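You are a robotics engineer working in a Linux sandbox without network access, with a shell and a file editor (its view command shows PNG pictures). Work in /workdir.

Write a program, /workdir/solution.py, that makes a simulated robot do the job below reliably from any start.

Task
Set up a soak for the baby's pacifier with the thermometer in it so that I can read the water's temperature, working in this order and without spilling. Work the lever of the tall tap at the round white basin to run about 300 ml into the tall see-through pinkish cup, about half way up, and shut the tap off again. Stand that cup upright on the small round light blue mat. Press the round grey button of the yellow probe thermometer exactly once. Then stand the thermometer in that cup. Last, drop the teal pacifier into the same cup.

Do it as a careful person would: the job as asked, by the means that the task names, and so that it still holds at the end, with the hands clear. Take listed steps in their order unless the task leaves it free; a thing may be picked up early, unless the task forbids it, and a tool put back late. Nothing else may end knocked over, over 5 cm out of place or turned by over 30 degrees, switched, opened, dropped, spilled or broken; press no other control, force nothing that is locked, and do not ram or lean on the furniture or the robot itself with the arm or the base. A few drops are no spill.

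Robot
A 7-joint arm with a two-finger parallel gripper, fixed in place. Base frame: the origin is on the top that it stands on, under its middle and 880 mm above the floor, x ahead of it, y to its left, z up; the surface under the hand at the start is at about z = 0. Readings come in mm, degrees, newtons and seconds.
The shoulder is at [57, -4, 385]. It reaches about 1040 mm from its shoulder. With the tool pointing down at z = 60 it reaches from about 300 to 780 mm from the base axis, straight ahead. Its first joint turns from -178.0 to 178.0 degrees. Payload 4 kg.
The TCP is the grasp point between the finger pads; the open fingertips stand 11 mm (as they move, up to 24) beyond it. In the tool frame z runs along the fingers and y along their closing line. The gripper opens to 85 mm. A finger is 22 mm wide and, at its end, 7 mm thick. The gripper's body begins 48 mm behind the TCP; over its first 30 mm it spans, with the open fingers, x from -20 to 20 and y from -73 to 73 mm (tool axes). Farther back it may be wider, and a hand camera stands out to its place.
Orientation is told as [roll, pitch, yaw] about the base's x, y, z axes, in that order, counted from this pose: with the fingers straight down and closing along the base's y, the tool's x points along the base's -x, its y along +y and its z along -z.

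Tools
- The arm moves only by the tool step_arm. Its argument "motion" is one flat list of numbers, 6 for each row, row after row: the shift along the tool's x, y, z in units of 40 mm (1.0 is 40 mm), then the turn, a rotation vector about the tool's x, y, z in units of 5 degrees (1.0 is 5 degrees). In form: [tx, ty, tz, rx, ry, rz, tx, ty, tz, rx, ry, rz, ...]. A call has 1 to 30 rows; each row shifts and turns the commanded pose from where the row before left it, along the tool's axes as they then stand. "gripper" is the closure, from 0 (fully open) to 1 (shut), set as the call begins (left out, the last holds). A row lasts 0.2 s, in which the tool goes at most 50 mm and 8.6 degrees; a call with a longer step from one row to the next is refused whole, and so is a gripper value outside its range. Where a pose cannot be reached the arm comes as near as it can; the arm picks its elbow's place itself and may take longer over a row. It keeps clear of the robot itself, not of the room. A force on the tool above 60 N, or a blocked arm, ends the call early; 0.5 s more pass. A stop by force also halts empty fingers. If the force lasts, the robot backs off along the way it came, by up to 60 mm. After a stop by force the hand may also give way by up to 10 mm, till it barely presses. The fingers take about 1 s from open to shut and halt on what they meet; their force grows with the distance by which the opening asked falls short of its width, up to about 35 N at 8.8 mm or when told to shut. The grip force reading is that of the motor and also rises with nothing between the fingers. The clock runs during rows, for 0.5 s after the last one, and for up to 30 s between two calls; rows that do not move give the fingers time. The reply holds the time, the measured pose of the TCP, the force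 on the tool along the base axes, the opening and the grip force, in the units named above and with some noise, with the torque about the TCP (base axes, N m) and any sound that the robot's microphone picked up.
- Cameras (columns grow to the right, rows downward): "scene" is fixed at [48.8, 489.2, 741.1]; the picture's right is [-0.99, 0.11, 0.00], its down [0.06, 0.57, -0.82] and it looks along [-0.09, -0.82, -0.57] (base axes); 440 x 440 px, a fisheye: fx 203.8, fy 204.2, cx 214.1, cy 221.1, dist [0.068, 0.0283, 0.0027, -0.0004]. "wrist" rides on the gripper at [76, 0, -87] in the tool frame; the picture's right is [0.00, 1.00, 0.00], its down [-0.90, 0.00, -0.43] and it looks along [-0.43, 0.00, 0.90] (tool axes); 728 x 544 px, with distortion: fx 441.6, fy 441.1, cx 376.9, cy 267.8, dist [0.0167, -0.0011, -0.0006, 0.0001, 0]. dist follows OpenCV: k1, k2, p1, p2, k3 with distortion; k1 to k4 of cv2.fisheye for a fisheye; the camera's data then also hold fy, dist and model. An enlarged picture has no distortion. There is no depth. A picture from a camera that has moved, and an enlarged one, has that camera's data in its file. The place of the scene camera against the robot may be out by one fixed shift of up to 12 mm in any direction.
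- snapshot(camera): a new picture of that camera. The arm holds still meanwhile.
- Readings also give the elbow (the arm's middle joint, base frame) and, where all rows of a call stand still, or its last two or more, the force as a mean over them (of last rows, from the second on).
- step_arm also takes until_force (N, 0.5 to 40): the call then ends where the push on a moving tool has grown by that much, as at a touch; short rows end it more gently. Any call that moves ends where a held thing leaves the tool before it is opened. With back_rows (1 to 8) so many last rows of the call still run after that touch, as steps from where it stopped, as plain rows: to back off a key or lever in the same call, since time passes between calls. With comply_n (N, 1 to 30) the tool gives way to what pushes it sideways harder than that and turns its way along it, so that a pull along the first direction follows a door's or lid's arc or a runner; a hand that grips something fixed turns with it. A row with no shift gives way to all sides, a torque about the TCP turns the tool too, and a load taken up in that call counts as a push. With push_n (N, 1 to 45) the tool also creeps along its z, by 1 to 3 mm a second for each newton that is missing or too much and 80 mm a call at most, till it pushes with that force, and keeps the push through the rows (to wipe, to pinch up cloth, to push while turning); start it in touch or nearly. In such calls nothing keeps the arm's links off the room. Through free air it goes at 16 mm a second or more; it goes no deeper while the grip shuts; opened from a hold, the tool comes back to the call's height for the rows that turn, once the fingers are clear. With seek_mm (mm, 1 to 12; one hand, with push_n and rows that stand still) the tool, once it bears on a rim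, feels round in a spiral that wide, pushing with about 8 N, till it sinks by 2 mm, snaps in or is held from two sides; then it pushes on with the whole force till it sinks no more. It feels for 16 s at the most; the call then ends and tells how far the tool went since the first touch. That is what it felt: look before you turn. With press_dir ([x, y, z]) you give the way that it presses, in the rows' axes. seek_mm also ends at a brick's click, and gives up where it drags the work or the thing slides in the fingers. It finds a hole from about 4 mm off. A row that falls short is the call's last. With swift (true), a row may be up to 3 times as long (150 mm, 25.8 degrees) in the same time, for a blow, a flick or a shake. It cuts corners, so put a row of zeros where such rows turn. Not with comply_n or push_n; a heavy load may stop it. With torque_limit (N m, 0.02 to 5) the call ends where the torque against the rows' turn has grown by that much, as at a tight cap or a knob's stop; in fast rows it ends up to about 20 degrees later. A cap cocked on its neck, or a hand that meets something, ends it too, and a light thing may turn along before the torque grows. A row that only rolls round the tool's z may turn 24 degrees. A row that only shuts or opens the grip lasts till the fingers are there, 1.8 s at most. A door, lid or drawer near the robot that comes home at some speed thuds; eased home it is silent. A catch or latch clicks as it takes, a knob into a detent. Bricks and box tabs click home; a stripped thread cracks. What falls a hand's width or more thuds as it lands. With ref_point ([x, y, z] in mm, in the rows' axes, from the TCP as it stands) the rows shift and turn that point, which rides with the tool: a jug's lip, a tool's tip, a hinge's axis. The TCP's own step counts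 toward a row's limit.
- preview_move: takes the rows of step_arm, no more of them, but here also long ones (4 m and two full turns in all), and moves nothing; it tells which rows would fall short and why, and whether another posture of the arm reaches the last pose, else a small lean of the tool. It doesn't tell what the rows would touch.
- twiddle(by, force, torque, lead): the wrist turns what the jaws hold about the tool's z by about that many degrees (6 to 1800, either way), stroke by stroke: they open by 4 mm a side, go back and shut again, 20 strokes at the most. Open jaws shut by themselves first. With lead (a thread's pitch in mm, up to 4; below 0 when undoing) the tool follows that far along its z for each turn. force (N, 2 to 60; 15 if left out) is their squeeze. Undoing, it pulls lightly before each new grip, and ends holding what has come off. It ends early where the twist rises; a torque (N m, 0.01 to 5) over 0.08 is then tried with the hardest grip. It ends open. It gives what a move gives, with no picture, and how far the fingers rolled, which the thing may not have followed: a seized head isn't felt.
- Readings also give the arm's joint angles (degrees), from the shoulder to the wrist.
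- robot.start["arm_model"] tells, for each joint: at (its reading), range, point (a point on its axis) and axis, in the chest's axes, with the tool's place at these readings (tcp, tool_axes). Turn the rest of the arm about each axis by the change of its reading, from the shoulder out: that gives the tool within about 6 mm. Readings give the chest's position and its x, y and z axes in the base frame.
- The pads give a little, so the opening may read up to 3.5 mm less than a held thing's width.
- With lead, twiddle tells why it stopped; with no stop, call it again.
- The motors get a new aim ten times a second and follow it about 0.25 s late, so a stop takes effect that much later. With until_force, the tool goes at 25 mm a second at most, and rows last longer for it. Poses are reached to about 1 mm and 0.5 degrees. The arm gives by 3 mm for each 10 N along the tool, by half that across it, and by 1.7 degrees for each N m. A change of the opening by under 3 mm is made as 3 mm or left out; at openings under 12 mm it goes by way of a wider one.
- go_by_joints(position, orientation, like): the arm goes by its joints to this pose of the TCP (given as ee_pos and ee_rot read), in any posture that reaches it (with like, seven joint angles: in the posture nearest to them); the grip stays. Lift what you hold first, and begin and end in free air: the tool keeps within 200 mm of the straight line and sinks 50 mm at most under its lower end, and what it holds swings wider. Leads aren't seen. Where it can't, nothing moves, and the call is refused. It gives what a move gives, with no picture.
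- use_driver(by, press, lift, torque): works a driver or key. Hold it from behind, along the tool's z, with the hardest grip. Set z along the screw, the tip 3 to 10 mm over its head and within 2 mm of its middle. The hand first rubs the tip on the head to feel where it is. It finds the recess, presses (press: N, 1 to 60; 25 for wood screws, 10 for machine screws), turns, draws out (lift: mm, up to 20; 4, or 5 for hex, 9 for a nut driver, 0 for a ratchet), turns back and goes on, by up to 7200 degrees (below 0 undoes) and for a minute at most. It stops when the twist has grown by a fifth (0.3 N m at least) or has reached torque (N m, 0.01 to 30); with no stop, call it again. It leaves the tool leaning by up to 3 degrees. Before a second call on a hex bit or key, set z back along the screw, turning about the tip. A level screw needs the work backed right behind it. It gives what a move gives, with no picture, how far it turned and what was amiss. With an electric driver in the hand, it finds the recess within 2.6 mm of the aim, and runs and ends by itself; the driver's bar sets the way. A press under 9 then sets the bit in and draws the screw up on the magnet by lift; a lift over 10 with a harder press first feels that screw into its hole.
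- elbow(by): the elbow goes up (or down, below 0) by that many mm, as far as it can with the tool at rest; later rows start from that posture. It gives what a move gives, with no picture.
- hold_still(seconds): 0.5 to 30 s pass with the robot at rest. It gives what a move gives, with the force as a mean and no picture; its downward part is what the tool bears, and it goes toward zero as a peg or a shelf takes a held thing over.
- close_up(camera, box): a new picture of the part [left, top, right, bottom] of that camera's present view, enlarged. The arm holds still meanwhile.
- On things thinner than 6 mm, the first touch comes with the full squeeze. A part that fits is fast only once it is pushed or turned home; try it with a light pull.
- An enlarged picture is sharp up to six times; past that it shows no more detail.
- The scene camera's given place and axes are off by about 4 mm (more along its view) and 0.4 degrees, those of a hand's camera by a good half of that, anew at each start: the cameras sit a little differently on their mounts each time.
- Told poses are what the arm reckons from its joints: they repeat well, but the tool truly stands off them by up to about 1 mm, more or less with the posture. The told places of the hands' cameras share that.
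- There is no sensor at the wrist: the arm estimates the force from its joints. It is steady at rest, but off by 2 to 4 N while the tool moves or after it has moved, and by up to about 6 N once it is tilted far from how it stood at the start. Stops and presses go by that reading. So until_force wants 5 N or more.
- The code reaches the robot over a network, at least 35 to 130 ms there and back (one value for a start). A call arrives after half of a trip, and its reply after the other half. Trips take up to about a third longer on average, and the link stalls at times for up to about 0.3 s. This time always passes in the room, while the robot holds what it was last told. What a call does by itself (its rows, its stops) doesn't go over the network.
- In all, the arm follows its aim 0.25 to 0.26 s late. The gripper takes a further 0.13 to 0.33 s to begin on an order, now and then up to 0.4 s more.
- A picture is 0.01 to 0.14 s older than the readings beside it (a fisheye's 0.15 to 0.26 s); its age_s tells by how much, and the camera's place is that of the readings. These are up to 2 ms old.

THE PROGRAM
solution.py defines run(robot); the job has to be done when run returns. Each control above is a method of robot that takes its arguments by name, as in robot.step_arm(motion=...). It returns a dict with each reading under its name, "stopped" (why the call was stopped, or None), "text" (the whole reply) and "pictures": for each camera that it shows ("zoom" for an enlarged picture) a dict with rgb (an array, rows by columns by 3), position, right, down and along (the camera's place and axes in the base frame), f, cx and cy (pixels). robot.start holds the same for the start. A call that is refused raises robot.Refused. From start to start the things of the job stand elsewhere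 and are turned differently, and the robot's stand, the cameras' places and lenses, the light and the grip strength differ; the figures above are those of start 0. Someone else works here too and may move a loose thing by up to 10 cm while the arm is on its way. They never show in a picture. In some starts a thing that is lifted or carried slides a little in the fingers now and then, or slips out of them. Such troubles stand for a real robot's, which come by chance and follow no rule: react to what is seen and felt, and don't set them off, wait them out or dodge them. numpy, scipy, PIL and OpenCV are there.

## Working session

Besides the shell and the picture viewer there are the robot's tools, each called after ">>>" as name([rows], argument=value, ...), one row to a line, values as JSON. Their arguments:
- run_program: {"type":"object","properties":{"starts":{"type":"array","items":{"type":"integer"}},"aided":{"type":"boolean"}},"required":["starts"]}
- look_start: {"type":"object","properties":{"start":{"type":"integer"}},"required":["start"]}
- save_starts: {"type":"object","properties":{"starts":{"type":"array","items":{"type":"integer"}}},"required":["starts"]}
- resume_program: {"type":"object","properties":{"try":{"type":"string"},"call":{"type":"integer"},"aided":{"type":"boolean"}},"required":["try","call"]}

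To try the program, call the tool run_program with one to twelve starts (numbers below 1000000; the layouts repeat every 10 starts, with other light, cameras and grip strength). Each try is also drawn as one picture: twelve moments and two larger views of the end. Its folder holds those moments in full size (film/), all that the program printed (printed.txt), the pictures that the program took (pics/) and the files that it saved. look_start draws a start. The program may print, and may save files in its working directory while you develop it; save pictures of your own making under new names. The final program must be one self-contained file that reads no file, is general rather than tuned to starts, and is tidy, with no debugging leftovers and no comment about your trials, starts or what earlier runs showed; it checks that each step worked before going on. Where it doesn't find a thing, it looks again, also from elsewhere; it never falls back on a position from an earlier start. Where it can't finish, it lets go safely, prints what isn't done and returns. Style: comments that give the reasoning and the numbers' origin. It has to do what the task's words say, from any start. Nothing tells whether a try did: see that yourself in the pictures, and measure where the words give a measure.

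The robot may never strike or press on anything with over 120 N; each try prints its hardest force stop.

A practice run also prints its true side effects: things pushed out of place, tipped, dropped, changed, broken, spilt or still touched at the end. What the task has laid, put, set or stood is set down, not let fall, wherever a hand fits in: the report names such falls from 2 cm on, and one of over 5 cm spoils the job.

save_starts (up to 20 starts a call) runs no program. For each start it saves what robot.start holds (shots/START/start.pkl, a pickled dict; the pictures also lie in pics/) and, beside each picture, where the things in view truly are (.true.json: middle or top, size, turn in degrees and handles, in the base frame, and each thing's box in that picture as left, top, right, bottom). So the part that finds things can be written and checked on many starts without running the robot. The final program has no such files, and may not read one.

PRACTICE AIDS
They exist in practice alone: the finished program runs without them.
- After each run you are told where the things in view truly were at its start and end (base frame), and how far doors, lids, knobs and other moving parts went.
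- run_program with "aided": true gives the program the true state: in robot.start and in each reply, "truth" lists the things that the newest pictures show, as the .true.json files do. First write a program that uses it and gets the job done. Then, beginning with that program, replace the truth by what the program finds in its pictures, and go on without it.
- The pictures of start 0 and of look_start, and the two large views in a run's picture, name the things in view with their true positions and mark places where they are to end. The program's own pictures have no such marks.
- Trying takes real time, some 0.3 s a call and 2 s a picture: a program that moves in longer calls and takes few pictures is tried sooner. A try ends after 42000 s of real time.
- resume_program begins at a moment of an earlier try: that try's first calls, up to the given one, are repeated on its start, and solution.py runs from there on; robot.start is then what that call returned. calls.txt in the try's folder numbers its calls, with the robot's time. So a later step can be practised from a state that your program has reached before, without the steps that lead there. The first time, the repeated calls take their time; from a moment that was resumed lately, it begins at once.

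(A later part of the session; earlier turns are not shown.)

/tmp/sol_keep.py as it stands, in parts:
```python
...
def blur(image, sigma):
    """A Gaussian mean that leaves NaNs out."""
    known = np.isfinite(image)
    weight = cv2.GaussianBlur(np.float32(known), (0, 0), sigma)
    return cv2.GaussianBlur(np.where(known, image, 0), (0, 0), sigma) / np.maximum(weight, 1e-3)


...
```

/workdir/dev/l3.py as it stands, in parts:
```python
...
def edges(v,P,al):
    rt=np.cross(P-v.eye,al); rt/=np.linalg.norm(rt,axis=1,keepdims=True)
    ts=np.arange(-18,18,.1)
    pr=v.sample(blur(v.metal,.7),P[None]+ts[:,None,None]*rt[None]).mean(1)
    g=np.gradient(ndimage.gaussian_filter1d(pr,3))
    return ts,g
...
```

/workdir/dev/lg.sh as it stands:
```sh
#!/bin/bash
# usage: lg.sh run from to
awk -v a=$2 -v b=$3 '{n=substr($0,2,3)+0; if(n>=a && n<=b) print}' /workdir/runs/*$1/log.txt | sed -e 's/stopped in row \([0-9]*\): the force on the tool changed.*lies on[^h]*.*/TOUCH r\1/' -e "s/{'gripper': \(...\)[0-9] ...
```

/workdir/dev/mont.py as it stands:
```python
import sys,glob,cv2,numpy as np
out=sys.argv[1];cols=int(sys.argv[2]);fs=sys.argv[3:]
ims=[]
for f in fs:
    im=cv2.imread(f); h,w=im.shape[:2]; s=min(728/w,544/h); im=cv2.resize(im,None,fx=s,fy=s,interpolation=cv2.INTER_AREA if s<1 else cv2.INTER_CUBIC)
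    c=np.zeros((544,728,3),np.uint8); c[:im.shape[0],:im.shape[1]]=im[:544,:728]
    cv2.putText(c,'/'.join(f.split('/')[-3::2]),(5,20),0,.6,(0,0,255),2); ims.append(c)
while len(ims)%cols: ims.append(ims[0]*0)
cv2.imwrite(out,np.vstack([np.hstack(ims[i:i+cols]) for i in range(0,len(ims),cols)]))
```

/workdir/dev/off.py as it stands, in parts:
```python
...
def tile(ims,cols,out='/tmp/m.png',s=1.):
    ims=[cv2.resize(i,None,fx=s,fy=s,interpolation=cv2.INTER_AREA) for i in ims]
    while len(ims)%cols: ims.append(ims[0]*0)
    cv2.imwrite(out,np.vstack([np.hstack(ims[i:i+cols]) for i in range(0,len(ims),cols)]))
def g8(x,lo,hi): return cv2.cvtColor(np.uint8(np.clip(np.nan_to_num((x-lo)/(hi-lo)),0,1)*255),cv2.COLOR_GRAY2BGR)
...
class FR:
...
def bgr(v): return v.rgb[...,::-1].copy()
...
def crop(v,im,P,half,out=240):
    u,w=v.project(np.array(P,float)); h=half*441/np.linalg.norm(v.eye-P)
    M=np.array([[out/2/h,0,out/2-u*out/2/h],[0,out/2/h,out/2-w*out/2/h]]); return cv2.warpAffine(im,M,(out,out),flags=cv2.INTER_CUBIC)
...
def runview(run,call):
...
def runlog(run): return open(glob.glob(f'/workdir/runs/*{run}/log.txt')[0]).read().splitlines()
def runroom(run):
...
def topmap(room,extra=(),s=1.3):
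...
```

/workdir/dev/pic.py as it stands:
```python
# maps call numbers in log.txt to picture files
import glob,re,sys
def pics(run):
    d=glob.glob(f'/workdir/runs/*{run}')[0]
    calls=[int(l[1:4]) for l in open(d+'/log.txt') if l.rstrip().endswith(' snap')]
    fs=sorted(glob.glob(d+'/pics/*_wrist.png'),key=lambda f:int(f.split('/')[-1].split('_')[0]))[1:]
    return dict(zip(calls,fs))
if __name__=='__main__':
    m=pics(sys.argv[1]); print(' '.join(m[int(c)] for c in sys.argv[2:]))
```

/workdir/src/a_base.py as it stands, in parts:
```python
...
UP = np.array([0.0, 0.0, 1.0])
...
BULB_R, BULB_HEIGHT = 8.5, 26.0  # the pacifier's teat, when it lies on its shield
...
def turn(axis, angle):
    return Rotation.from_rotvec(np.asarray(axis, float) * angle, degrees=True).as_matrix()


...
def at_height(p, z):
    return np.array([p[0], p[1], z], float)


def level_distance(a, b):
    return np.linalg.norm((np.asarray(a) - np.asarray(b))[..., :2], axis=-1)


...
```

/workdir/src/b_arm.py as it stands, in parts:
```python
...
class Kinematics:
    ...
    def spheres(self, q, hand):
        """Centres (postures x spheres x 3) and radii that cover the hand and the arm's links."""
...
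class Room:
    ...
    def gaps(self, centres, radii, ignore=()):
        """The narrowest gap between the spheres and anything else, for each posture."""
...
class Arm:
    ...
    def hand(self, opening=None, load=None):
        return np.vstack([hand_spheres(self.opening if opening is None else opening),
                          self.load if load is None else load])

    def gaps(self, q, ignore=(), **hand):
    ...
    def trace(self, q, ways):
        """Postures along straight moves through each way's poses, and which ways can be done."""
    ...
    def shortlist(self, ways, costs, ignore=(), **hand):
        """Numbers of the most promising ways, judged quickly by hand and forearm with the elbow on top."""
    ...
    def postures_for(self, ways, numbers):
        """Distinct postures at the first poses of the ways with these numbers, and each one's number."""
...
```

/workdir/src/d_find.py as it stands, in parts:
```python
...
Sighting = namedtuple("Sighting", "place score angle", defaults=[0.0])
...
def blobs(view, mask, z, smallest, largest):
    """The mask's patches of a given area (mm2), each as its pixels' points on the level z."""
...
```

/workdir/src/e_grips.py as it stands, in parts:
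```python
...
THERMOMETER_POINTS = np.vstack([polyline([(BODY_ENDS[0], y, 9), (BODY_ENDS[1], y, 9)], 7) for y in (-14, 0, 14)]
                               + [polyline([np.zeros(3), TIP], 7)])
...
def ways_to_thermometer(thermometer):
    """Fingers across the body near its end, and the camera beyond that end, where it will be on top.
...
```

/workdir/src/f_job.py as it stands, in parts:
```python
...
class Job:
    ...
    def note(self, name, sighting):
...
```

```bash
cd /workdir && cat > dev/n1.py <<'EOF'
exec(open('/workdir/dev/off.py').read())
for run,lay,pl,ang in (('021_start124',4,(377.9,-59.2,7),273.7),('021_start128',8,(425.8,-1.3,7),351.9)):
    room,V=runroom(run)
    job=Job(FR(lay)); arm=job.arm; arm.room=job.room=room; arm.joints=np.array([7,27,1,118,0,-4,-1.])
    print(run, room.basin.origin, [l for l in runlog(run) if 'scan' in l][-3:])
    th=job.note('thermometer',Sighting(np.array(pl),1,ang))
    ways,costs=ways_to_thermometer(th); ck=dict(opening=52,ignore=('thermometer','counter'))
    print('short',arm.shortlist(ways,costs,**ck))
    q,idx=arm.postures_for(ways,list(range(len(ways))))
    P,done=arm.trace(q,[ways[i] for i in idx])
    for k,p,d in zip(idx,P,done):
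        print(k,d,p[0].round(),p[-1].round(),arm.gaps(p,**ck).min().round())
    cv2.imwrite('/tmp/%s.png'%run[-3:],topmap(room,[th.place+THERMOMETER_POINTS@turn(UP,ang).T],.8))
tile([cv2.imread('/tmp/124.png'),cv2.imread('/tmp/128.png')],2)
EOF
python dev/n1.py; dev/lg.sh 124 127 131
```

```text
021_start124 [ 901.  -230.2    0. ] ['[  7   18.1] > scan ([ 633.3 -355.2    0. ], 540, dict)', '[ 17   27.9] > scan ([697.3 -34.    0. ], 540, dict)', '[ 27   46.4] > scan ([ 399.  -129.6    0. ], 540, dict)']
short [np.int64(0), np.int64(1), np.int64(2), np.int64(3), np.int64(5), np.int64(6)]
0 True [  22.   44.    6.  131. -133.  -14. -150.] [  29.   53.   15.  130. -130.   -3. -155.] 0.0
0 True [ 22.  44.   7. 131.  46.  14.  31.] [ 29.  53.  15. 130.  49.   3.  26.] 0.0
0 True [ 23.  44.   8. 131.  44.  13.  33.] [ 29.  53.  16. 130.  46.   3.  28.] 0.0
0 True [ 25.  44.  11. 131.  38.  12.  39.] [ 29.  53.  16. 130.  39.   2.  36.] 0.0
1 True [  29.   46.    7.  129. -130.  -21. -159.] [  34.   55.   14.  128. -126.  -11. -165.] 1.0
1 True [ 31.  46.  10. 129.  46.  19.  25.] [ 35.  55.  16. 128.  49.  10.  19.] 1.0
2 True [  12.   42.    2.  132. -136.  -10. -140.] [  19.   52.   12.  131. -134.    2. -143.] 0.0
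2 True [ 13.  42.   4. 132.  37.   9.  47.] [ 19.  52.  11. 131.  38.  -2.  45.] 0.0
2 True [ 12.  42.   2. 132.  43.   9.  41.] [ 19.  52.  12. 131.  44.  -2.  38.] 0.0
3 True [  -4.   42.   -8.  132. -138.   -8. -130.] [   4.   51.    3.  132. -137.    3. -132.] 0.0
3 True [ -4.  42.  -8. 132.  42.   8.  51.] [  4.  51.   3. 132.  43.  -3.  49.] 0.0
3 True [ -3.  42.  -7. 132.  37.   8.  55.] [  4.  51.   2. 131.  38.  -3.  54.] 0.0
4 True [ -21.   45.  -20.  131. -142.  -10. -118.] [ -14.   52.  -10.  130. -139.    0. -119.] -0.0
4 True [-21.  44. -19. 131.  35.  10.  65.] [-14.  52. -10. 130.  37.  -0.  64.] -0.0
4 True [-22.  45. -20. 131.  39.  10.  61.] [-14.  52. -10. 130.  42.  -0.  60.] -0.0
4 True [  9.  44.  21. 132. 109. -24. -10.] [  2.  52.  12. 131.  88. -17.  11.] -0.0
5 True [ -35.   49.  -30.  129. -145.  -13. -107.] [ -29.   55.  -21.  128. -142.   -4. -108.] 0.0
5 True [-35.  49. -30. 129.  36.  14.  72.] [-29.  55. -21. 128.  39.   5.  71.] 0.0
5 True [-36.  49. -31. 129.  38.  14.  70.] [-29.  55. -21. 128.  41.   5.  69.] 0.0
5 True [  0.  45.  19. 130. 111. -30.  -6.] [ -4.  53.  12. 129.  97. -24.   9.] 0.0
6 True [-46.  54. -38. 126.  32.  18.  82.] [-42.  60. -30. 125.  35.  11.  81.] 0.0
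6 True [ -46.   54.  -37.  126. -150.  -18.  -97.] [ -41.   60.  -30.  125. -146.  -11.  -97.] 0.0
6 True [-45.  54. -36. 126.  28.  18.  86.] [-41.  60. -29. 125.  31.  10.  85.] 0.0
6 True [ -6.  47.  18. 127. 114. -37.  -3.] [-10.  55.  13. 126. 104. -32.   8.] 0.0
021_start128 [ 801.6 -230.3    0. ] ['[  7   11.6] > scan ([ 530.9 -348.7    0. ], 540, dict)', '[ 18   26.1] > scan ([602.8 -29.1   0. ], 540, dict)', '[ 28   44.6] > scan ([ 302.3 -117.3    0. ], 540, dict)']
short [np.int64(5), np.int64(6)]
2 True [ -16.   46.  -26.  143.  -55.  -24. -136.] [ -18.   59.  -28.  142.  -46.  -35. -142.] -1.0
2 True [-15.  46. -25. 143. 125.  24.  44.] [-18.  59. -28. 142. 134.  35.  38.] -1.0
3 True [  -8.   43.  -13.  135. -109.   -9.  -80.] [  16.   53.   19.  135. -111.   16.  -80.] -1.0
3 True [ -8.  43. -13. 135.  70.   9. 100.] [ 16.  53.  19. 135.  69. -16. 100.] -1.0
3 True [  12.   42.   14.  136.  -72.   10. -117.] [ -14.   54.  -20.  134.  -69.  -17. -118.] -1.0
3 True [ 13.  42.  15. 136. 108. -11.  63.] [-13.  54. -19. 134. 111.  17.  61.] -1.0
4 True [ -20.   47.  -28.  126. -132.  -26.  -55.] [ -14.   54.  -19.  126. -125.  -17.  -62.] -0.0
4 True [-20.  47. -28. 126.  48.  26. 125.] [-14.  54. -19. 126.  55.  17. 119.] -0.0
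4 True [  20.   45.   28.  128.  -49.   27. -140.] [  14.   52.   18.  127.  -57.   19. -132.] -0.0
4 True [ 20.  46.  28. 128. 131. -28.  40.] [ 14.  52.  19. 127. 123. -19.  48.] -0.0
5 True [ -23.   51.  -32.  119. -142.  -37.  -45.] [ -19.   57.  -26.  118. -137.  -31.  -48.] 0.0
5 True [-23.  51. -32. 119.  38.  37. 135.] [-19.  57. -26. 118.  43.  31. 132.] 0.0
5 True [-24.  52. -34. 119.  40.  38. 134.] [-20.  58. -28. 118.  45.  32. 130.] 0.0
5 True [-22.  51. -31. 119.  37.  37. 136.] [-19.  57. -25. 118.  42.  30. 133.] 0.0
5 True [  21.   49.   30.  120.  -40.   38. -148.] [  17.   55.   25.  119.  -45.   32. -144.] 0.0
5 True [ 21.  49.  30. 120. 140. -39.  32.] [ 17.  55.  25. 119. 135. -32.  36.] 0.0
6 True [ -23.   55.  -33.  111. -148.  -47.  -38.] [ -21.   61.  -29.  110. -145.  -42.  -40.] 2.0
6 True [-24.  55. -33. 111.  32.  47. 142.] [-21.  61. -29. 110.  35.  42. 140.] 2.0
6 True [-23.  55. -32. 111.  30.  47. 143.] [-20.  61. -28. 110.  34.  41. 142.] 2.0
6 True [  19.   52.   30.  113.  -34.   49. -154.] [  17.   59.   27.  112.  -38.   43. -151.] 2.0
6 True [ 20.  52.  31. 113. 146. -49.  26.] [ 17.  59.  27. 112. 142. -43.  29.] 2.0
[127 275.1] step 3 p [373.2 17.9 138.4] w 51.9 F [-0.6 1.6 0.3] 
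[127 275.1] > stand_thermometer (False)
[127 275.1] > lower_thermometer ()
[127 275.1] > take (thermometer, function, 52)
[127 275.1] > come_over (thermometer, function, 52)
[127 275.1] > locate (thermometer)
[128 279.5] go_b p [354.4 -56.8 192.7] w 51.9 F [ 0.7 1. -0.6] q [-13 17 -2 140 0 12 3] 
[129 281.1] step 2 g0.0 p [354.5 -56.7 192.4] w 84.6 F [ 1. 0.6 -0.6] 
[129 281.1] < reach look at [379. -61. 14.] way 6 of 90 cost 8.0 gap [60.] cpu 0.5
[130 281.1] snap
[130 281.1] < find_thermometer S([377.9 -59.2 7. ], 0.96, 273.7) 
[130 281.1] < locate S([377.9 -59.2 7. ], 0.96, 273.7) 
[131 283.0] step 2 g0.3 p [354.5 -56.7 192.4] w 51.9 F [ 0.9 0.7 -0.7] 
[131 283.0] < reach FAILED the arm has no clear way to the thermometer
[131 283.0] < come_over FAILED the arm has no clear way to the thermometer
[131 283.0] < take FAILED the arm has no clear way to the thermometer
[131 283.0] < lower_thermometer FAILED the arm has no clear way to the thermometer
[131 283.0] < stand_thermometer FAILED the arm has no clear way to the thermometer
[131 283.0] > recover ()
[131 283.0] > make_sure_tap_is_shut ()
[131 283.0] > stand_thermometer (True)
[131 283.0] > cup_on_mat ()
[131 283.0] > mat_under_cup ()
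[131 283.0] > locate (cup)
```

```bash
cd /workdir && cat > dev/n1.py <<'EOF'
exec(open('/workdir/dev/off.py').read())
for run,lay,pl,ang in (('021_start124',4,(377.9,-59.2,7),273.7),('021_start128',8,(425.8,-1.3,7),351.9)):
    room,V=runroom(run)
    job=Job(FR(lay)); arm=job.arm; arm.room=job.room=room; arm.joints=np.array([7,27,1,118,0,-4,-1.])
    th=job.note('thermometer',Sighting(np.array(pl),1,ang))
    e=room.edges[level_distance(room.edges,th.place)<130]; print(((e-at_height(th.place,0))@turn(UP,ang)).round())
    ways,costs=ways_to_thermometer(th); ck=dict(opening=52,ignore=('thermometer','counter'))
    q,idx=arm.postures_for(ways,list(range(len(ways))))
    P,done=arm.trace(q,[ways[i] for i in idx])
    for k,p,d in list(zip(idx,P,done))[::5]:
        C,r=arm.model.spheres(p,arm.hand(opening=52))
        print(k,d,{n:round(float((t.query(C)[0]-r).min())) for n,t in room.clouds.items()})
EOF
python dev/n1.py
```

```text
[[-46. -23.  22.]
 [-76.  -1.  22.]
 [-78.  -1.  22.]
 [-76.   1.  22.]
 [-78.   1.  22.]
 [-52.   8.  22.]
 [-15.   7.  22.]
 [-33.  12.  22.]
 [-50.  12.  22.]
 [-56.  12.  22.]
 [-59.  10.  22.]
 [-61.  11.  22.]
 [-33.  14.  22.]
 [-50.  14.  27.]
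 [-54.  17.  37.]
 [-57.  18.  37.]
 [130.  10.  17.]
 [125.  11.  17.]
 [121.  11.  17.]
 [116.  11.  17.]
 [111.  10.  17.]
 [109.  11.  17.]
 [-45.  23.  33.]
 [-47.  18.  33.]
 [-51.  19.  37.]
 [-58.  21.  37.]
 [-61.  20.  37.]
 [-67.  24.  27.]
 [128.  13.  17.]
 [122.  14.  17.]
 [119.  12.  17.]
 [109.  13.  17.]
 [105.  15.  17.]
 [-47.  23.  33.]
 [-55.  24.  33.]
 [-63.  24.  33.]
 [-65.  24.  22.]
 [126.  18.  17.]
 [122.  19.  17.]
 [119.  22.  17.]
 [110.  20.  17.]
 [109.  20.  17.]
 [104.  18.  17.]
 [-19.  30.  12.]
 [-35.  30.  17.]
 [-41.  29.  17.]
 [122.  23.  17.]
 [120.  24.  17.]
 [106.  27.  17.]
 [-36.  32.  17.]
 [125.  29.  17.]
 [116.  31.  17.]
 [111.  32.  17.]
 [110.  30.  17.]
 [102.  32.  17.]
 [122.  33.  12.]
 [119.  36.  12.]
 [112.  37.  17.]
 [111.  35.  17.]
 [110.  38.  17.]
 [105.  38.  23.]
 [115.  43.  12.]
 [106.  43.  23.]
 [115.  51.  17.]
 [110.  51.  17.]
 [105.  52.  17.]
 [116.  54.  12.]
 [112.  53.  17.]
 [106.  54.  17.]]
0 True {'basin': 333, 'tap': 588, 'lever': 664, 'clutter': 0, 'thermometer': 10}
1 True {'basin': 339, 'tap': 595, 'lever': 671, 'clutter': 1, 'thermometer': 10}
3 True {'basin': 321, 'tap': 555, 'lever': 646, 'clutter': 0, 'thermometer': 10}
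4 True {'basin': 315, 'tap': 532, 'lever': 624, 'clutter': 0, 'thermometer': 10}
6 True {'basin': 305, 'tap': 495, 'lever': 568, 'clutter': 0, 'thermometer': 10}
[[-118.  -55.   20.]
 [-112.  -60.   25.]
 [-113.  -54.   25.]
 [-114.  -51.   20.]
 [-117.  -48.   15.]
 [-104.  -74.   20.]
 [-106.  -68.   20.]
 [-107.  -65.   20.]
 [-111.  -55.   25.]
 [-100.  -80.   15.]
 [-100.  -75.   15.]
 [-104.  -71.   20.]
 [-102.  -53.   15.]
 [-103.  -51.   15.]
 [ -92.  -87.   20.]
 [ -94.  -84.   20.]
 [ -97.  -79.   15.]
 [ -97.  -73.   20.]
 [ -98.  -66.   25.]
 [ -96.  -64.   25.]
 [ -98.  -60.   15.]
 [ -97.  -53.   15.]
 [-102.  -48.   15.]
 [ -98.  -45.   15.]
 [ -87.  -90.   15.]
 [ -89.  -85.   20.]
 [ -92.  -84.   20.]
 [ -93.  -77.   20.]
 [ -89.  -73.   20.]
 [ -93.  -69.   20.]
 [ -92.  -62.   20.]
 [ -96.  -59.   20.]
 [ -96.  -51.   15.]
 [ -93.  -47.   20.]
 [ -97.  -44.   20.]
 [ -85.  -91.   15.]
 [ -87.  -88.   15.]
 [ -84.  -79.   15.]
 [ -88.  -78.   20.]
 [ -87.  -69.   25.]
 [ -90.  -65.   20.]
 [ -87.  -59.   20.]
 [ -88.  -56.   20.]
 [ -91.  -52.   15.]
 [ -93.  -45.   20.]
 [ -92.  -43.   15.]
 [ -91.  -36.   15.]
 [ -80.  -80.   15.]
 [ -79.  -73.   20.]
 [ -81.  -70.   20.]
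 [ -82.  -68.   25.]
 [ -82.  -63.   15.]
 [ -84.  -58.   20.]
 [ -84.  -52.   15.]
 [ -84.  -46.   20.]
 [ -87.  -43.   15.]
 [ -88.  -36.   15.]
 [ -75.  -79.   15.]
 [ -77.  -75.   15.]
 [ -78.  -69.   20.]
 [ -79.  -67.   25.]
 [ -80.  -60.   20.]
 [ -79.  -53.   15.]
 [ -81.  -48.   20.]
 [ -80.  -44.   20.]
 [ -82.  -42.   15.]
 [ -79.  -35.   15.]
 [ -71.  -78.   20.]
 [ -69.  -74.   15.]
 [ -74.  -63.   20.]
 [ -75.  -58.   25.]
 [ -73.  -56.   20.]
 [ -72.  -51.   20.]
 [ -73.  -46.   20.]
 [ -77.  -42.   20.]
 [ -77.  -37.   15.]
 [ -63.  -82.   15.]
 [ -64.  -78.   20.]
 [ -67.  -75.   25.]
 [ -65.  -68.   25.]
 [ -65.  -65.   20.]
 [ -70.  -57.   25.]
 [ -69.  -55.   25.]
 [ -71.  -47.   20.]
 [ -70.  -44.   20.]
 [ -59.  -84.   15.]
 [ -61.  -78.   20.]
 [ -63.  -75.   20.]
 [ -62.  -69.   20.]
 [ -62.  -65.   15.]
 [ -63.  -58.   15.]
 [ -62.  -53.   15.]
 [ -57.  -76.   15.]
 [ -59.  -71.   15.]
 [ -58.  -69.   15.]
 [ -60.  -62.   20.]
 [ -59.  -60.   20.]
 [ -59.  -54.   15.]
 [ -52.  -73.   15.]
 [ -14.  -81.   15.]
 [  15. -104.   15.]
 [  47.   60.  133.]
 [  48.   65.  136.]
 [  44.   69.  133.]
 [  44.   75.  136.]
 [  44.   77.  136.]
 [  44.   82.  130.]
 [  45.   89.  133.]
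 [  54.   51.  133.]
 [  49.   56.  136.]
 [  49.   58.  136.]
 [  49.   65.  133.]
 [  48.   71.  133.]
 [  48.   76.  136.]
 [  49.   79.  136.]
 [  46.   89.  133.]
 [  47.   92.  133.]
 [  45.   98.  133.]
 [  47.  102.  133.]
 [  61.   41.  133.]
 [  59.   47.  133.]
 [  57.   48.  133.]
 [  59.   54.  142.]
 [  55.   58.  136.]
 [  55.   63.  142.]
 [  53.   69.  127.]
 [  52.   79.  117.]
 [  50.   91.  130.]
 [  50.   92.  133.]
 [  49.  100.  133.]
 [  52.  103.  136.]
 [  64.   36.  143.]
 [  66.   42.  133.]
 [  65.   44.  133.]
 [  60.   52.  130.]
 [  72.   34.  140.]
 [  69.   35.  140.]
 [  70.   40.  133.]
 [  70.   46.  130.]
 [  77.   33.  140.]
 [  75.   38.  143.]
 [  72.   41.  133.]
 [  81.   33.  140.]
 [  81.   38.  140.]
 [  82.   42.  130.]
 [  86.   29.  140.]
 [  83.   34.  140.]
 [  87.   37.  136.]
 [  83.   41.  130.]
 [  83.   49.   15.]
 [  90.   31.  140.]
 [  92.   33.  136.]
 [  88.   37.  140.]
 [  95.   28.  140.]
 [  94.   36.  136.]
 [  93.   38.  133.]
 [ 103.   31.  133.]
 [  98.   35.  130.]
 [ 100.   39.  130.]
 [ 108.   30.  136.]
 [ 106.   38.  133.]
 [ 112.   30.  140.]
 [ 111.   30.  136.]
 [ 109.   37.  133.]
 [ 115.   34.  136.]
 [ 113.   37.  133.]
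 [ 120.   40.  130.]
 [ 117.   42.  130.]]
2 True {'basin': 285, 'tap': 448, 'lever': 586, 'clutter': -1, 'thermometer': 10}
3 True {'basin': 271, 'tap': 462, 'lever': 583, 'clutter': -1, 'thermometer': 10}
5 True {'basin': 230, 'tap': 403, 'lever': 533, 'clutter': 0, 'thermometer': 10}
5 True {'basin': 230, 'tap': 412, 'lever': 537, 'clutter': 0, 'thermometer': 10}
6 True {'basin': 208, 'tap': 380, 'lever': 510, 'clutter': 2, 'thermometer': 10}
```

View /tmp/m.png

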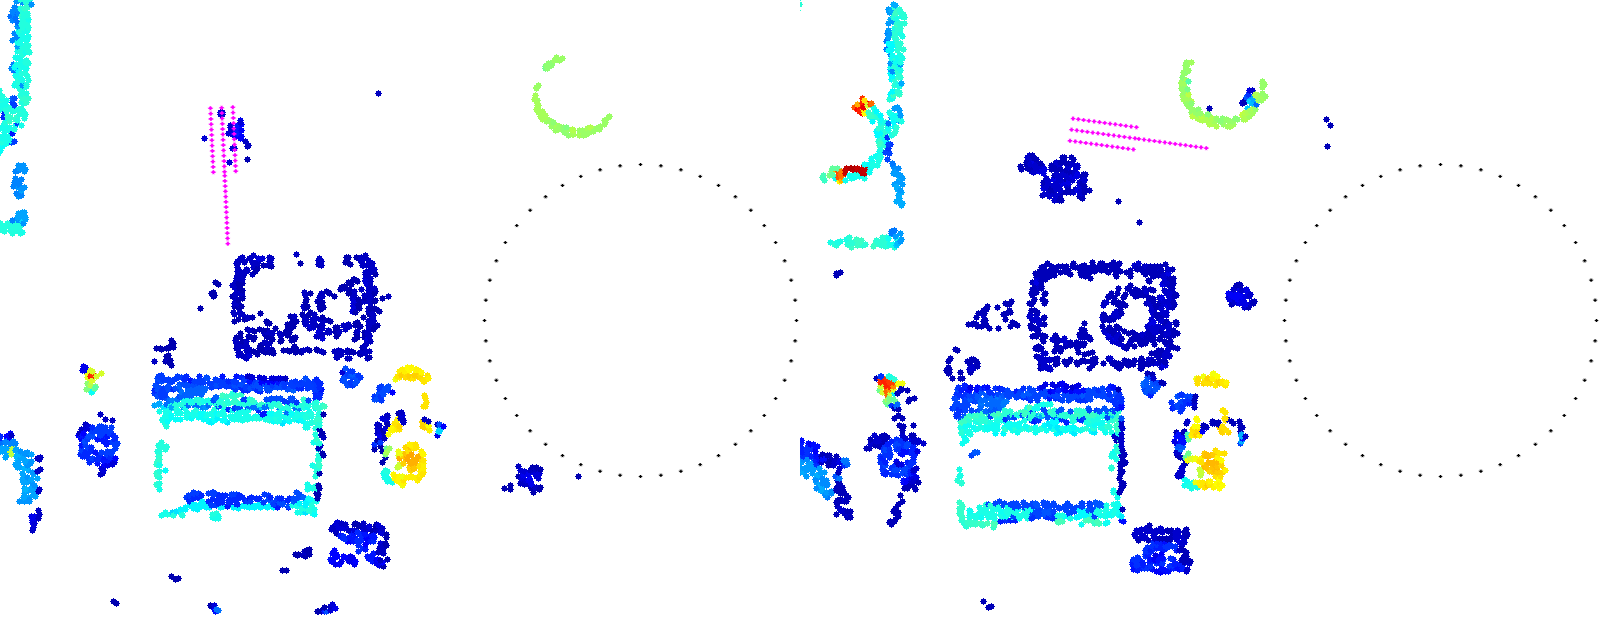

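```bash
cd /workdir && grep -n "drop_pacifier\|FAILED\|find_pacifier\|reach the pac" runs/021_start126/log.txt | cut -c1-150 | head -40; echo; grep -n "drop_pacifier\|FAILED\|find_pacifier\|reach the pac" runs/021_start127/log.txt | cut -c1-150| head -40
```

```text
39:[ 18   26.7] < find_pacifier S([618.3 -84.   26. ], 0.89, 156.3) 
40:[ 18   26.7] < find_pacifier S([618.1 -84.6  26. ], 0.92, 161.3) 
41:[ 18   26.7] < find_pacifier S([617.7 -84.1  26. ], 0.92, 152.8) 
63:[ 28   44.5] < find_pacifier S([618.6 -83.5  26. ], 0.90, -166.0) 
64:[ 28   44.5] < find_pacifier S([619.2 -83.5  26. ], 0.90, -179.9) 
65:[ 28   44.5] < find_pacifier S([618.6 -82.9  26. ], 0.89, -167.5) 
87:[ 38   66.0] < find_pacifier S([0. 0. 0.], 0.00, 0.0) 
88:[ 38   66.0] < find_pacifier S([0. 0. 0.], 0.00, 0.0) 
89:[ 38   66.0] < find_pacifier S([0. 0. 0.], 0.00, 0.0) 
389:[173  378.8] > drop_pacifier (False)
398:[176  385.5] < find_pacifier S([618.6 -83.9  26. ], 0.93, 169.5) 
404:[180  396.1] < reach the pacifier way 1146 of 2520 cost 4.1 gap [22.] cpu 2.9
406:[181  396.1] < find_pacifier S([0. 0. 0.], 0.00, 0.0) 
414:[186  403.6] < find_pacifier S([618.6 -84.2  26. ], 0.93, 169.1) 
420:[190  414.5] < reach the pacifier way 1146 of 2520 cost 4.1 gap [21.] cpu 3.2
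422:[191  414.5] < find_pacifier S([0. 0. 0.], 0.00, 0.0) 
430:[196  422.0] < find_pacifier S([618.6 -84.3  26. ], 0.92, 168.1) 
436:[200  432.2] < reach the pacifier way 1146 of 2520 cost 4.1 gap [21.] cpu 2.8
438:[201  432.2] < find_pacifier S([0. 0. 0.], 0.00, 0.0) 
446:[206  440.1] < find_pacifier S([618.6 -84.3  26. ], 0.93, 169.0) 
452:[210  450.0] < reach the pacifier way 1146 of 2520 cost 4.1 gap [21.] cpu 2.3
454:[211  450.0] < find_pacifier S([0. 0. 0.], 0.00, 0.0) 
456:[212  451.5] < come_over FAILED the pacifier was never where it had just been seen
457:[212  451.5] < take FAILED the pacifier was never where it had just been seen
458:[212  451.5] < lower_pacifier FAILED the pacifier was never where it had just been seen
459:[212  451.5] < drop_pacifier FAILED the pacifier was never where it had just been seen
462:[212  451.5] > drop_pacifier (True)
493:[223  474.4] < reach FAILED the arm has no clear way to the cup
494:[223  474.4] < come_over FAILED the arm has no clear way to the cup
495:[223  474.4] < take FAILED the arm has no clear way to the cup
496:[223  474.4] < move_cup FAILED the arm has no clear way to the cup
497:[223  474.4] < cup_on_mat FAILED the arm has no clear way to the cup
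498:[223  474.4] < drop_pacifier FAILED the arm has no clear way to the cup
501:[223  474.4] > drop_pacifier (True)
525:[229  482.2] < reach FAILED the arm has no clear way to the cup
526:[229  482.2] < come_over FAILED the arm has no clear way to the cup
527:[229  482.2] < take FAILED the arm has no clear way to the cup
528:[229  482.2] < move_cup FAILED the arm has no clear way to the cup
529:[229  482.2] < cup_on_mat FAILED the arm has no clear way to the cup
530:[229  482.2] < drop_pacifier FAILED the arm has no clear way to the cup

38:[ 17   23.7] < find_pacifier S([767.3 249.4  26. ], 0.88, 127.8) 
39:[ 17   23.7] < find_pacifier S([767.2 249.4  26. ], 0.90, 136.5) 
40:[ 17   23.7] < find_pacifier S([767.4 249.8  26. ], 0.89, 92.0) 
62:[ 27   39.4] < find_pacifier S([767.2 251.7  26. ], 0.79, -138.6) 
63:[ 27   39.4] < find_pacifier S([767.4 251.2  26. ], 0.83, -140.4) 
64:[ 27   39.4] < find_pacifier S([767.6 252.1  26. ], 0.78, -140.9) 
86:[ 37   59.2] < find_pacifier S([0. 0. 0.], 0.00, 0.0) 
87:[ 37   59.2] < find_pacifier S([0. 0. 0.], 0.00, 0.0) 
88:[ 37   59.2] < find_pacifier S([0. 0. 0.], 0.00, 0.0) 
379:[175  345.8] > drop_pacifier (False)
387:[177  347.9] < find_pacifier S([767.  249.7  26. ], 0.92, -157.6) 
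404:[190  377.3] < reach the pacifier way 1707 of 2520 cost 5.8 gap [18.] cpu 2.7
406:[191  377.3] < find_pacifier S([0. 0. 0.], 0.00, 0.0) 
414:[196  386.9] < find_pacifier S([766.6 249.2  26. ], 0.95, -157.5) 
431:[209  419.0] < reach the pacifier way 1707 of 2520 cost 5.8 gap [18.] cpu 3.1
433:[210  419.0] < find_pacifier S([0. 0. 0.], 0.00, 0.0) 
441:[215  428.3] < find_pacifier S([766.6 249.4  26. ], 0.95, -158.6) 
458:[228  459.6] < reach the pacifier way 1707 of 2520 cost 5.8 gap [17.] cpu 2.7
460:[229  459.6] < find_pacifier S([0. 0. 0.], 0.00, 0.0) 
468:[234  469.3] < find_pacifier S([766.6 249.4  26. ], 0.95, -158.1) 
485:[247  498.4] < reach the pacifier way 1707 of 2520 cost 5.8 gap [18.] cpu 2.2
487:[248  498.4] < find_pacifier S([0. 0. 0.], 0.00, 0.0) 
489:[249  500.4] < come_over FAILED the pacifier was never where it had just been seen
490:[249  500.4] < take FAILED the pacifier was never where it had just been seen
491:[249  500.4] < lower_pacifier FAILED the pacifier was never where it had just been seen
492:[249  500.4] < drop_pacifier FAILED the pacifier was never where it had just been seen
495:[249  500.4] > drop_pacifier (True)
525:[259  517.3] < find_pacifier S([767.2 249.3  26. ], 0.91, -157.2) 
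542:[272  545.2] < reach the pacifier way 1707 of 2520 cost 5.8 gap [18.] cpu 3.5
544:[273  545.2] < find_pacifier S([0. 0. 0.], 0.00, 0.0) 
552:[278  554.5] < find_pacifier S([766.6 249.5  26. ], 0.95, -158.0) 
569:[291  583.5] < reach the pacifier way 1707 of 2520 cost 5.8 gap [17.] cpu 3.7
571:[292  583.5] < find_pacifier S([0. 0. 0.], 0.00, 0.0) 
579:[297  593.2] < find_pacifier S([766.3 249.1  26. ], 0.95, -158.0) 
596:[310  619.5] < reach the pacifier way 1707 of 2520 cost 5.8 gap [17.] cpu 1.9
598:[311  619.5] < find_pacifier S([0. 0. 0.], 0.00, 0.0) 
606:[316  628.9] < find_pacifier S([766.6 249.4  26. ], 0.95, -158.4) 
623:[329  657.5] < reach the pacifier way 1707 of 2520 cost 5.8 gap [17.] cpu 2.3
625:[330  657.5] < find_pacifier S([0. 0. 0.], 0.00, 0.0) 
627:[331  659.4] < come_over FAILED the pacifier was never where it had just been seen
```

```bash
cd /workdir && cat > dev/n2.py <<'EOF'
exec(open('/workdir/dev/off.py').read())
ims=[]
for run,c,P in (('021_start126',181,(618.6,-84,20)),('021_start127',191,(767,249.5,20))):
    v=runview(run,c)
    teal = blur(v.red, 1.0) + 0 * v.light < -0.45
    cream = (blur(v.blue, 1.0) < -0.16) & (v.red > -0.1)
    m=np.zeros_like(v.rgb); m[teal]=(255,200,0); m[cream]=(150,220,255); m[np.isnan(v.light)]=(60,60,60)
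    ims+=[crop(v,x,P,45,380) for x in (bgr(v),m,g8(v.red,-1,.3),g8(v.blue,-.5,.3))]
    print([ (len(b), np.ptp(b,axis=0)) for b in blobs(v,cream,BULB_HEIGHT,30,2000)],[ (len(b), np.ptp(b,axis=0)) for b in blobs(v,teal,9,50,3000)], v.eye-P)
tile(ims,4)
EOF
python dev/n2.py
```

```text
[(2593, array([37.4, 37.3,  0. ])), (338, array([ 9.4, 11.5,  0. ]))] [] [ 41.1 -50.2 148. ]
[] [] [-12.   66.9 156.6]
```

View /tmp/m.png

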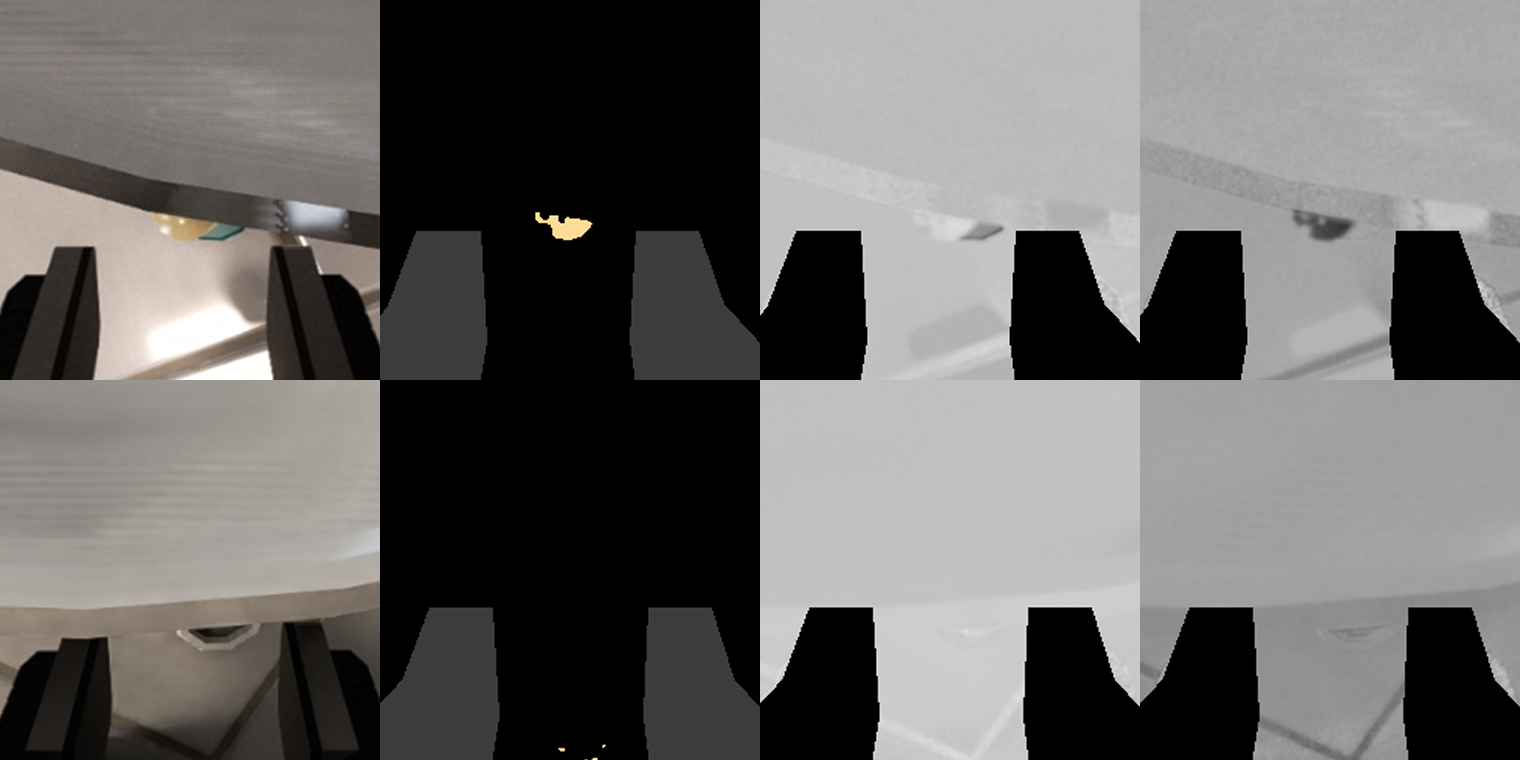

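```bash
cd /workdir && dev/lg.sh 122 40 53; echo; dev/lg.sh 128 94 104; for r in 120 121 123 124 125 126 127 129; do echo $r $(awk '/> carry_cup/{c=1} /> set_down/{c=0; printf "| "} c&&/ step /{for(i=1;i<=NF;i++) if($i=="w") printf "%s ", $(i+1)}' runs/021_start$r/log.txt); done; for r in runs/019* runs/018*; do echo $r $(awk '/> move_cup/{c=1} /> release/{if(c) printf "| "; c=0; } c&&/ step /{for(i=1;i<=NF;i++) if($i=="w" && $(i+1)<20) printf "%s ", $(i+1)}' $r/log.txt); done
```

```text
[ 40 88.8] snap
[ 40 88.8] < find_cup S([ 546.4 -446. 0. ], 0.76, 0.0) 
[ 40 88.8] < locate S([ 546.4 -446. 0. ], 0.76, 0.0) 
[ 41 91.0] step 2 g0.5 p [ 430.4 -351.1 273.1] w 38.4 F [-2. -0.1 1.7] 
[ 42 93.0] go_b p [ 571.1 -410.1 201.9] w 38.4 F [-1.1 1.1 2.8] q [-32 43 5 111 -11 -22 10] 
[ 42 93.0] < reach the cup way 0 of 11 cost 0.0 gap [60.] cpu 0.1
[ 43 93.0] snap
[ 43 93.0] < find_cup S([ 546. -446.2 0. ], 0.63, 0.0) 
[ 44 94.1] step 1 p [ 569.7 -409.5 202.3] w 38.4 F [0.8 1.2 1.1] 
[ 44 94.1] < come_over (([ 570.5 -410. 202. ], arr(3, 3)), ([ 570.5 -410. 127. ], arr(3, 3))) 
[ 45 97.9] step 16 {'until_force': 8} p [ 571.2 -409.9 125.5] w 38.4 F [-0.1 1.1 1.8] 
[ 46 99.5] step 2 g1.0 p [ 571.4 -410.2 127.2] w 11.2 F [0.1 0.7 4.1] 
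[ 46 99.5] < take ([-94.9 30.7 90.4], arr(3, 3)) 
[ 47 100.8] step 4 p [ 571.4 -409.7 151.5] w 10.9 F [-1.3 1.2 -0.3] 
[ 47 100.8] > carry_cup ([ 424.1 -847.3 12. ], False)
[ 48 107.2] step 9 p [ 570.7 -409.9 286.8] w 10.9 F [-0.1 1. -0.2] 
[ 49 109.3] step 18 p [ 522.8 -526.4 286.6] w 0.0 F [0.3 1.4 1. ] stopped in row 9: the held thing left the tool; the commanded pose is now the measured one heard: thud
[ 49 109.3] < carry_cup FAILED the arm did not get to [ 459. -683. 287.] (stopped in row 9: the held thing left the tool; the commanded pose is now the measured one)
[ 49 109.3] < move_cup FAILED the arm did not get to [ 459. -683. 287.] (stopped in row 9: the held thing left the tool; the commanded pose is now the measured one)
[ 49 109.3] < cup_under_spout FAILED the arm did not get to [ 459. -683. 287.] (stopped in row 9: the held thing left the tool; the commanded pose is now the measured one
[ 49 109.3] < fill_cup FAILED the arm did not get to [ 459. -683. 287.] (stopped in row 9: the held thing left the tool; the commanded pose is now the measured one)
[ 49 109.3] > recover ()
[ 50 110.3] step 2 g1.0 p [ 522.3 -526.7 286.7] w 0.0 F [0.3 0.6 0.2] heard: thud
[ 50 110.3] > make_sure_tap_is_shut ()
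[ 50 110.3] > fill_cup ()
[ 50 110.3] > cup_under_spout ()
[ 50 110.3] > move_cup ([ 424.1 -847.3 12. ])
[ 50 110.3] > take (cup, function, 38)
[ 50 110.3] > come_over (cup, function, 38)
[ 50 110.3] > locate (cup)
[ 51 112.8] go_b p [ 430.3 -351.1 273.3] w 0.0 F [-0.1 0.4 0.5] q [-55 22 -10 130 4 -14 3] heard: thud
[ 52 115.0] step 2 g0.0 p [ 430.4 -352.2 273.2] w 85.2 F [0.5 0.7 0.3] 
[ 52 115.0] < reach look at [ 546. -446. 62.] way 0 of 90 cost 0.0 gap [60.] cpu 0.3
[ 53 115.0] snap
[ 53 115.0] < find_cup S([ 435.8 -371.6 0. ], 0.21, 0.0) 

[ 94 201.9] step 2 g0.5 p [ 605.9 -226.4 221.5] w 37.9 F [-3.7 0.3 2.4] 
[ 95 206.4] go_b p [ 817.3 -233.1 264.1] w 37.9 F [-3.8 0.3 0.5] q [-5 49 16 80 -6 5 -3] 
[ 96 207.9] step 4 p [ 816.9 -258.6 213.7] w 37.9 F [0.6 0. 5.4] 
[ 96 207.9] < reach the cup way 0 of 11 cost 0.0 gap [25.] cpu 0.5
[ 97 207.9] snap
[ 97 207.9] < find_cup S([ 806. -299.7 12. ], 0.62, 0.0) 
[ 98 208.9] step 1 p [ 817.5 -257.5 213.7] w 37.9 F [-2.1 1.1 4.1] 
[ 98 208.9] < come_over (([ 817.4 -257.6 214. ], arr(3, 3)), ([ 817.4 -257.6 139. ], arr(3, 3))) 
[ 99 212.4] step 15 {'until_force': 8} p [ 817.5 -257.4 139.3] w 37.9 F [-1.9 -0.2 3.8] 
[100 214.2] step 2 g1.0 p [ 817.4 -257.8 139.5] w 10.0 F [-1.5 -0.3 4.4] 
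[100 214.2] < take ([-94.7 29.6 91.1], arr(3, 3)) 
[101 215.5] step 4 p [ 816.5 -257.5 164. ] w 10.0 F [-2.4 -0.5 -2.9] 
[101 215.5] > carry_cup ([704.9 -4.6 4. ], True)
[102 221.0] step 12 p [ 737.1 -180.4 257.9] w 0.0 F [-2. -1.4 3.7] stopped in row 9: the held thing left the tool; the commanded pose is now the measured one
[102 221.0] < carry_cup FAILED the arm did not get to [ 714. -158. 287.] (stopped in row 9: the held thing left the tool; the commanded pose is now the measured one)
[102 221.0] < move_cup FAILED the arm did not get to [ 714. -158. 287.] (stopped in row 9: the held thing left the tool; the commanded pose is now the measured one)
[102 221.0] < cup_on_mat FAILED the arm did not get to [ 714. -158. 287.] (stopped in row 9: the held thing left the tool; the commanded pose is now the measured one)
[102 221.0] > recover ()
[103 221.9] step 2 g1.0 p [ 737.4 -180.4 258.1] w 0.0 F [-2.5 -1.9 3.2] 
[103 221.9] > make_sure_tap_is_shut ()
[103 221.9] > cup_on_mat ()
[103 221.9] > locate (mat)
[104 224.0] go_b p [602. -4.1 209.2] w 0.0 F [-1.9 0.5 2.8] q [ 0 32 0 119 -1 -3 1] 
120 10.9 9.9 9.1 9.1 | 9.6 9.6 9.6 9.6 |
121 10.4 10.4 10.4 10.4 | 9.5 9.5 9.5 9.5 |
123 11.2 11.2 10.8 10.8 | 11.5 11.5 11.5 11.5 11.5 |
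124 10.5 10.5 10.5 10.5 | 9.8 9.8 9.8 9.8 |
125 11.6 10.4 10.4 10.4 | 9.1 9.1 8.7 8.7 |
126 10.9 10.9 10.9 10.9 | 8.3 7.2 7.2 7.2 | 11.2 |
127 7.3 5.9 5.9 5.9 | 10.5 | 10.8 10.8 9.2 9.2 9.2 |
129 10.4 10.4 10.4 10.4 | 9.9 9.3 9.3 9.3 9.3 |
runs/019_start110 9.3 9.3 9.3 9.3 9.3 9.3 | 8.7 8.7 8.4 8.4 8.7 8.7 8.7 |
runs/019_start112 8.6 8.6 8.6 8.6 8.6 8.6 | 7.9 7.6 7.6 7.6 7.6 7.6
runs/019_start113 6.8 6.8 6.5 6.5 6.5 6.5 | 7.5 7.2 7.2 7.2 7.2 7.2 7.2 |
runs/019_start114 8.9 8.9 8.9 8.9 8.9 8.9 | 7.3 6.9 6.9 6.9 6.9 | 8.2 7.6 7.6 7.6 7.6
runs/019_start116 8.5 8.5 8.5 8.5 8.5 8.5 | 7.9 7.9 7.9 7.9 7.9 7.9 7.9 |
runs/019_start117 9.0 9.0 8.3 8.3 8.3 8.3 8.3 | 7.7 7.7 7.7 7.7 | 8.0 8.0 8.0 8.0 8.0 | 7.7 7.7 7.7 7.7 7.7 | 7.0 7.0 7.0 7.0 7.0 6.7 | 9.0 9.0 9.0
runs/019_start118 9.2 9.2 9.2 9.2 9.2 9.2 | 8.4 8.4 8.4 8.4 8.4 8.4 8.4 |
runs/019_start119 8.3 8.0 8.0 7.7 7.0 7.0 | 7.7 7.7 7.7 7.7 |
runs/018_start101 8.1 8.1 8.1 8.1 8.1 8.1 | 7.8 7.8 8.1 8.1 8.1 8.1 8.1 |
runs/018_start102 0.0
runs/018_start103 7.6 7.6 7.6 7.6 7.6 7.6 | 7.6 7.6 7.2 7.2 7.2 7.2 7.2 | 8.4 8.0 8.4 8.4 |
runs/018_start104 8.7 8.7 8.7 8.7 8.7 8.7 | 8.5 8.5 8.5 8.5 8.5 8.5 8.5 8.5 |
runs/018_start105 7.6 7.6 7.6 7.6 7.6 7.6 | 8.6 8.6 8.6 8.6 8.6 8.6 8.6 |
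```

```bash
cd /workdir && grep -l "left the tool" runs/*/log.txt; sed -n 44,52p runs/021_start122/calls.txt | cut -c1-260; python dev/pic.py 021_start127 | head -3; grep -n "find_held_cup" runs/021*/log.txt | cut -c1-140; ls runs/021_start122/film; cat runs/021_start122/printed.txt | head -20
```

```text
runs/021_start122/log.txt
runs/021_start128/log.txt
44 94.1 s step_arm
45 97.9 s step_arm
46 99.5 s step_arm
47 100.8 s step_arm
48 107.2 s step_arm
49 109.3 s step_arm
50 110.3 s step_arm
51 112.8 s go_by_joints
52 115.0 s step_arm

runs/021_start120/log.txt:115:[ 49  105.6] < find_held_cup S([ 804.5 -212.6  148.9], 0.31, 0.0) 
runs/021_start120/log.txt:250:[115  244.1] < find_held_cup S([627.1 -35.5 156.2], 0.39, 0.0) 
runs/021_start121/log.txt:116:[ 50  106.2] < find_held_cup S([ 696.3 -200.9  154.5], 0.36, 0.0) 
runs/021_start121/log.txt:237:[106  231.1] < find_held_cup S([ 529.3 -158.4  153.6], 0.36, 0.0) 
runs/021_start123/log.txt:115:[ 49  101.9] < find_held_cup S([677.8 387.7 153.2], 0.39, 0.0) 
runs/021_start123/log.txt:236:[105  223.3] < find_held_cup S([520.4 365.8 155. ], 0.39, 0.0) 
runs/021_start124/log.txt:115:[ 49  105.6] < find_held_cup S([ 795.5 -200.1  161.1], 0.40, 0.0) 
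runs/021_start124/log.txt:236:[105  232.6] < find_held_cup S([516.7  41.8 154.2], 0.34, 0.0) 
runs/021_start125/log.txt:118:[ 51  111.1] < find_held_cup S([716.  420.  155.4], 0.36, 0.0) 
runs/021_start125/log.txt:239:[107  237.6] < find_held_cup S([606.4 303.  153.4], 0.37, 0.0) 
runs/021_start126/log.txt:116:[ 50  107.8] < find_held_cup S([ 701.1 -202.3  152.9], 0.36, 0.0) 
runs/021_start126/log.txt:237:[106  234.2] < find_held_cup S([492.3 -86.1 145.9], 0.38, 0.0) 
runs/021_start126/log.txt:279:[124  268.5] < find_held_cup S([513.  -75.2  20.4], 0.39, 0.0) 
runs/021_start127/log.txt:115:[ 49  100.4] < find_held_cup S([720.3 417.4 151.9], 0.40, 0.0) 
runs/021_start127/log.txt:153:[ 68  138.0] < find_held_cup S([851.9 451.8  31.8], 0.39, 0.0) 
runs/021_start127/log.txt:273:[123  254.4] < find_held_cup S([589.6 324.5 151.4], 0.38, 0.0) 
runs/021_start128/log.txt:116:[ 50  106.5] < find_held_cup S([ 697.4 -198.4  160.6], 0.39, 0.0) 
runs/021_start128/log.txt:273:[120  253.8] < find_held_cup S([705.7   6.3 154.9], 0.37, 0.0) 
runs/021_start129/log.txt:118:[ 51  112.7] < find_held_cup S([ 797.5 -206.8  155.7], 0.38, 0.0) 
runs/021_start129/log.txt:252:[116  252.5] < find_held_cup S([ 643.7 -207.8  153.9], 0.37, 0.0) 
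00_0s.png
01_43s.png
02_70s.png
03_107s.png
04_134s.png
05_172s.png
06_214s.png
07_269s.png
08_323s.png
09_403s.png
10_476s.png
11_579s.png
Trying to run 300 ml into the cup: the arm did not get to [ 459. -683.  287.] (stopped in row 9: the held thing left the tool; the commanded pose is now the measured one).
Trying to run 300 ml into the cup: the cup was not found.
Trying to run 300 ml into the cup: the cup was not found.
Trying to run 300 ml into the cup: the cup was not found.
Trying to run 300 ml into the cup: the cup was not found.
Trying to run 300 ml into the cup: the cup was not found.
Not done: run 300 ml into the cup; stand the cup on the mat; press the thermometer's button; stand the thermometer in the cup; drop the pacifier into the cup.
```

```bash
cd /workdir && python dev/mont.py /tmp/m.png 2 $(python dev/pic.py 021_start124 49) $(python dev/pic.py 021_start126 106) runs/021_start122/film/03_107s.png runs/021_start122/film/04_134s.png; python -c "
import cv2; print(cv2.imread('/workdir/runs/021_start122/film/03_107s.png').shape, cv2.imread('/tmp/m.png').shape)"
```

```text
(400, 640, 3) (1088, 1456, 3)
```

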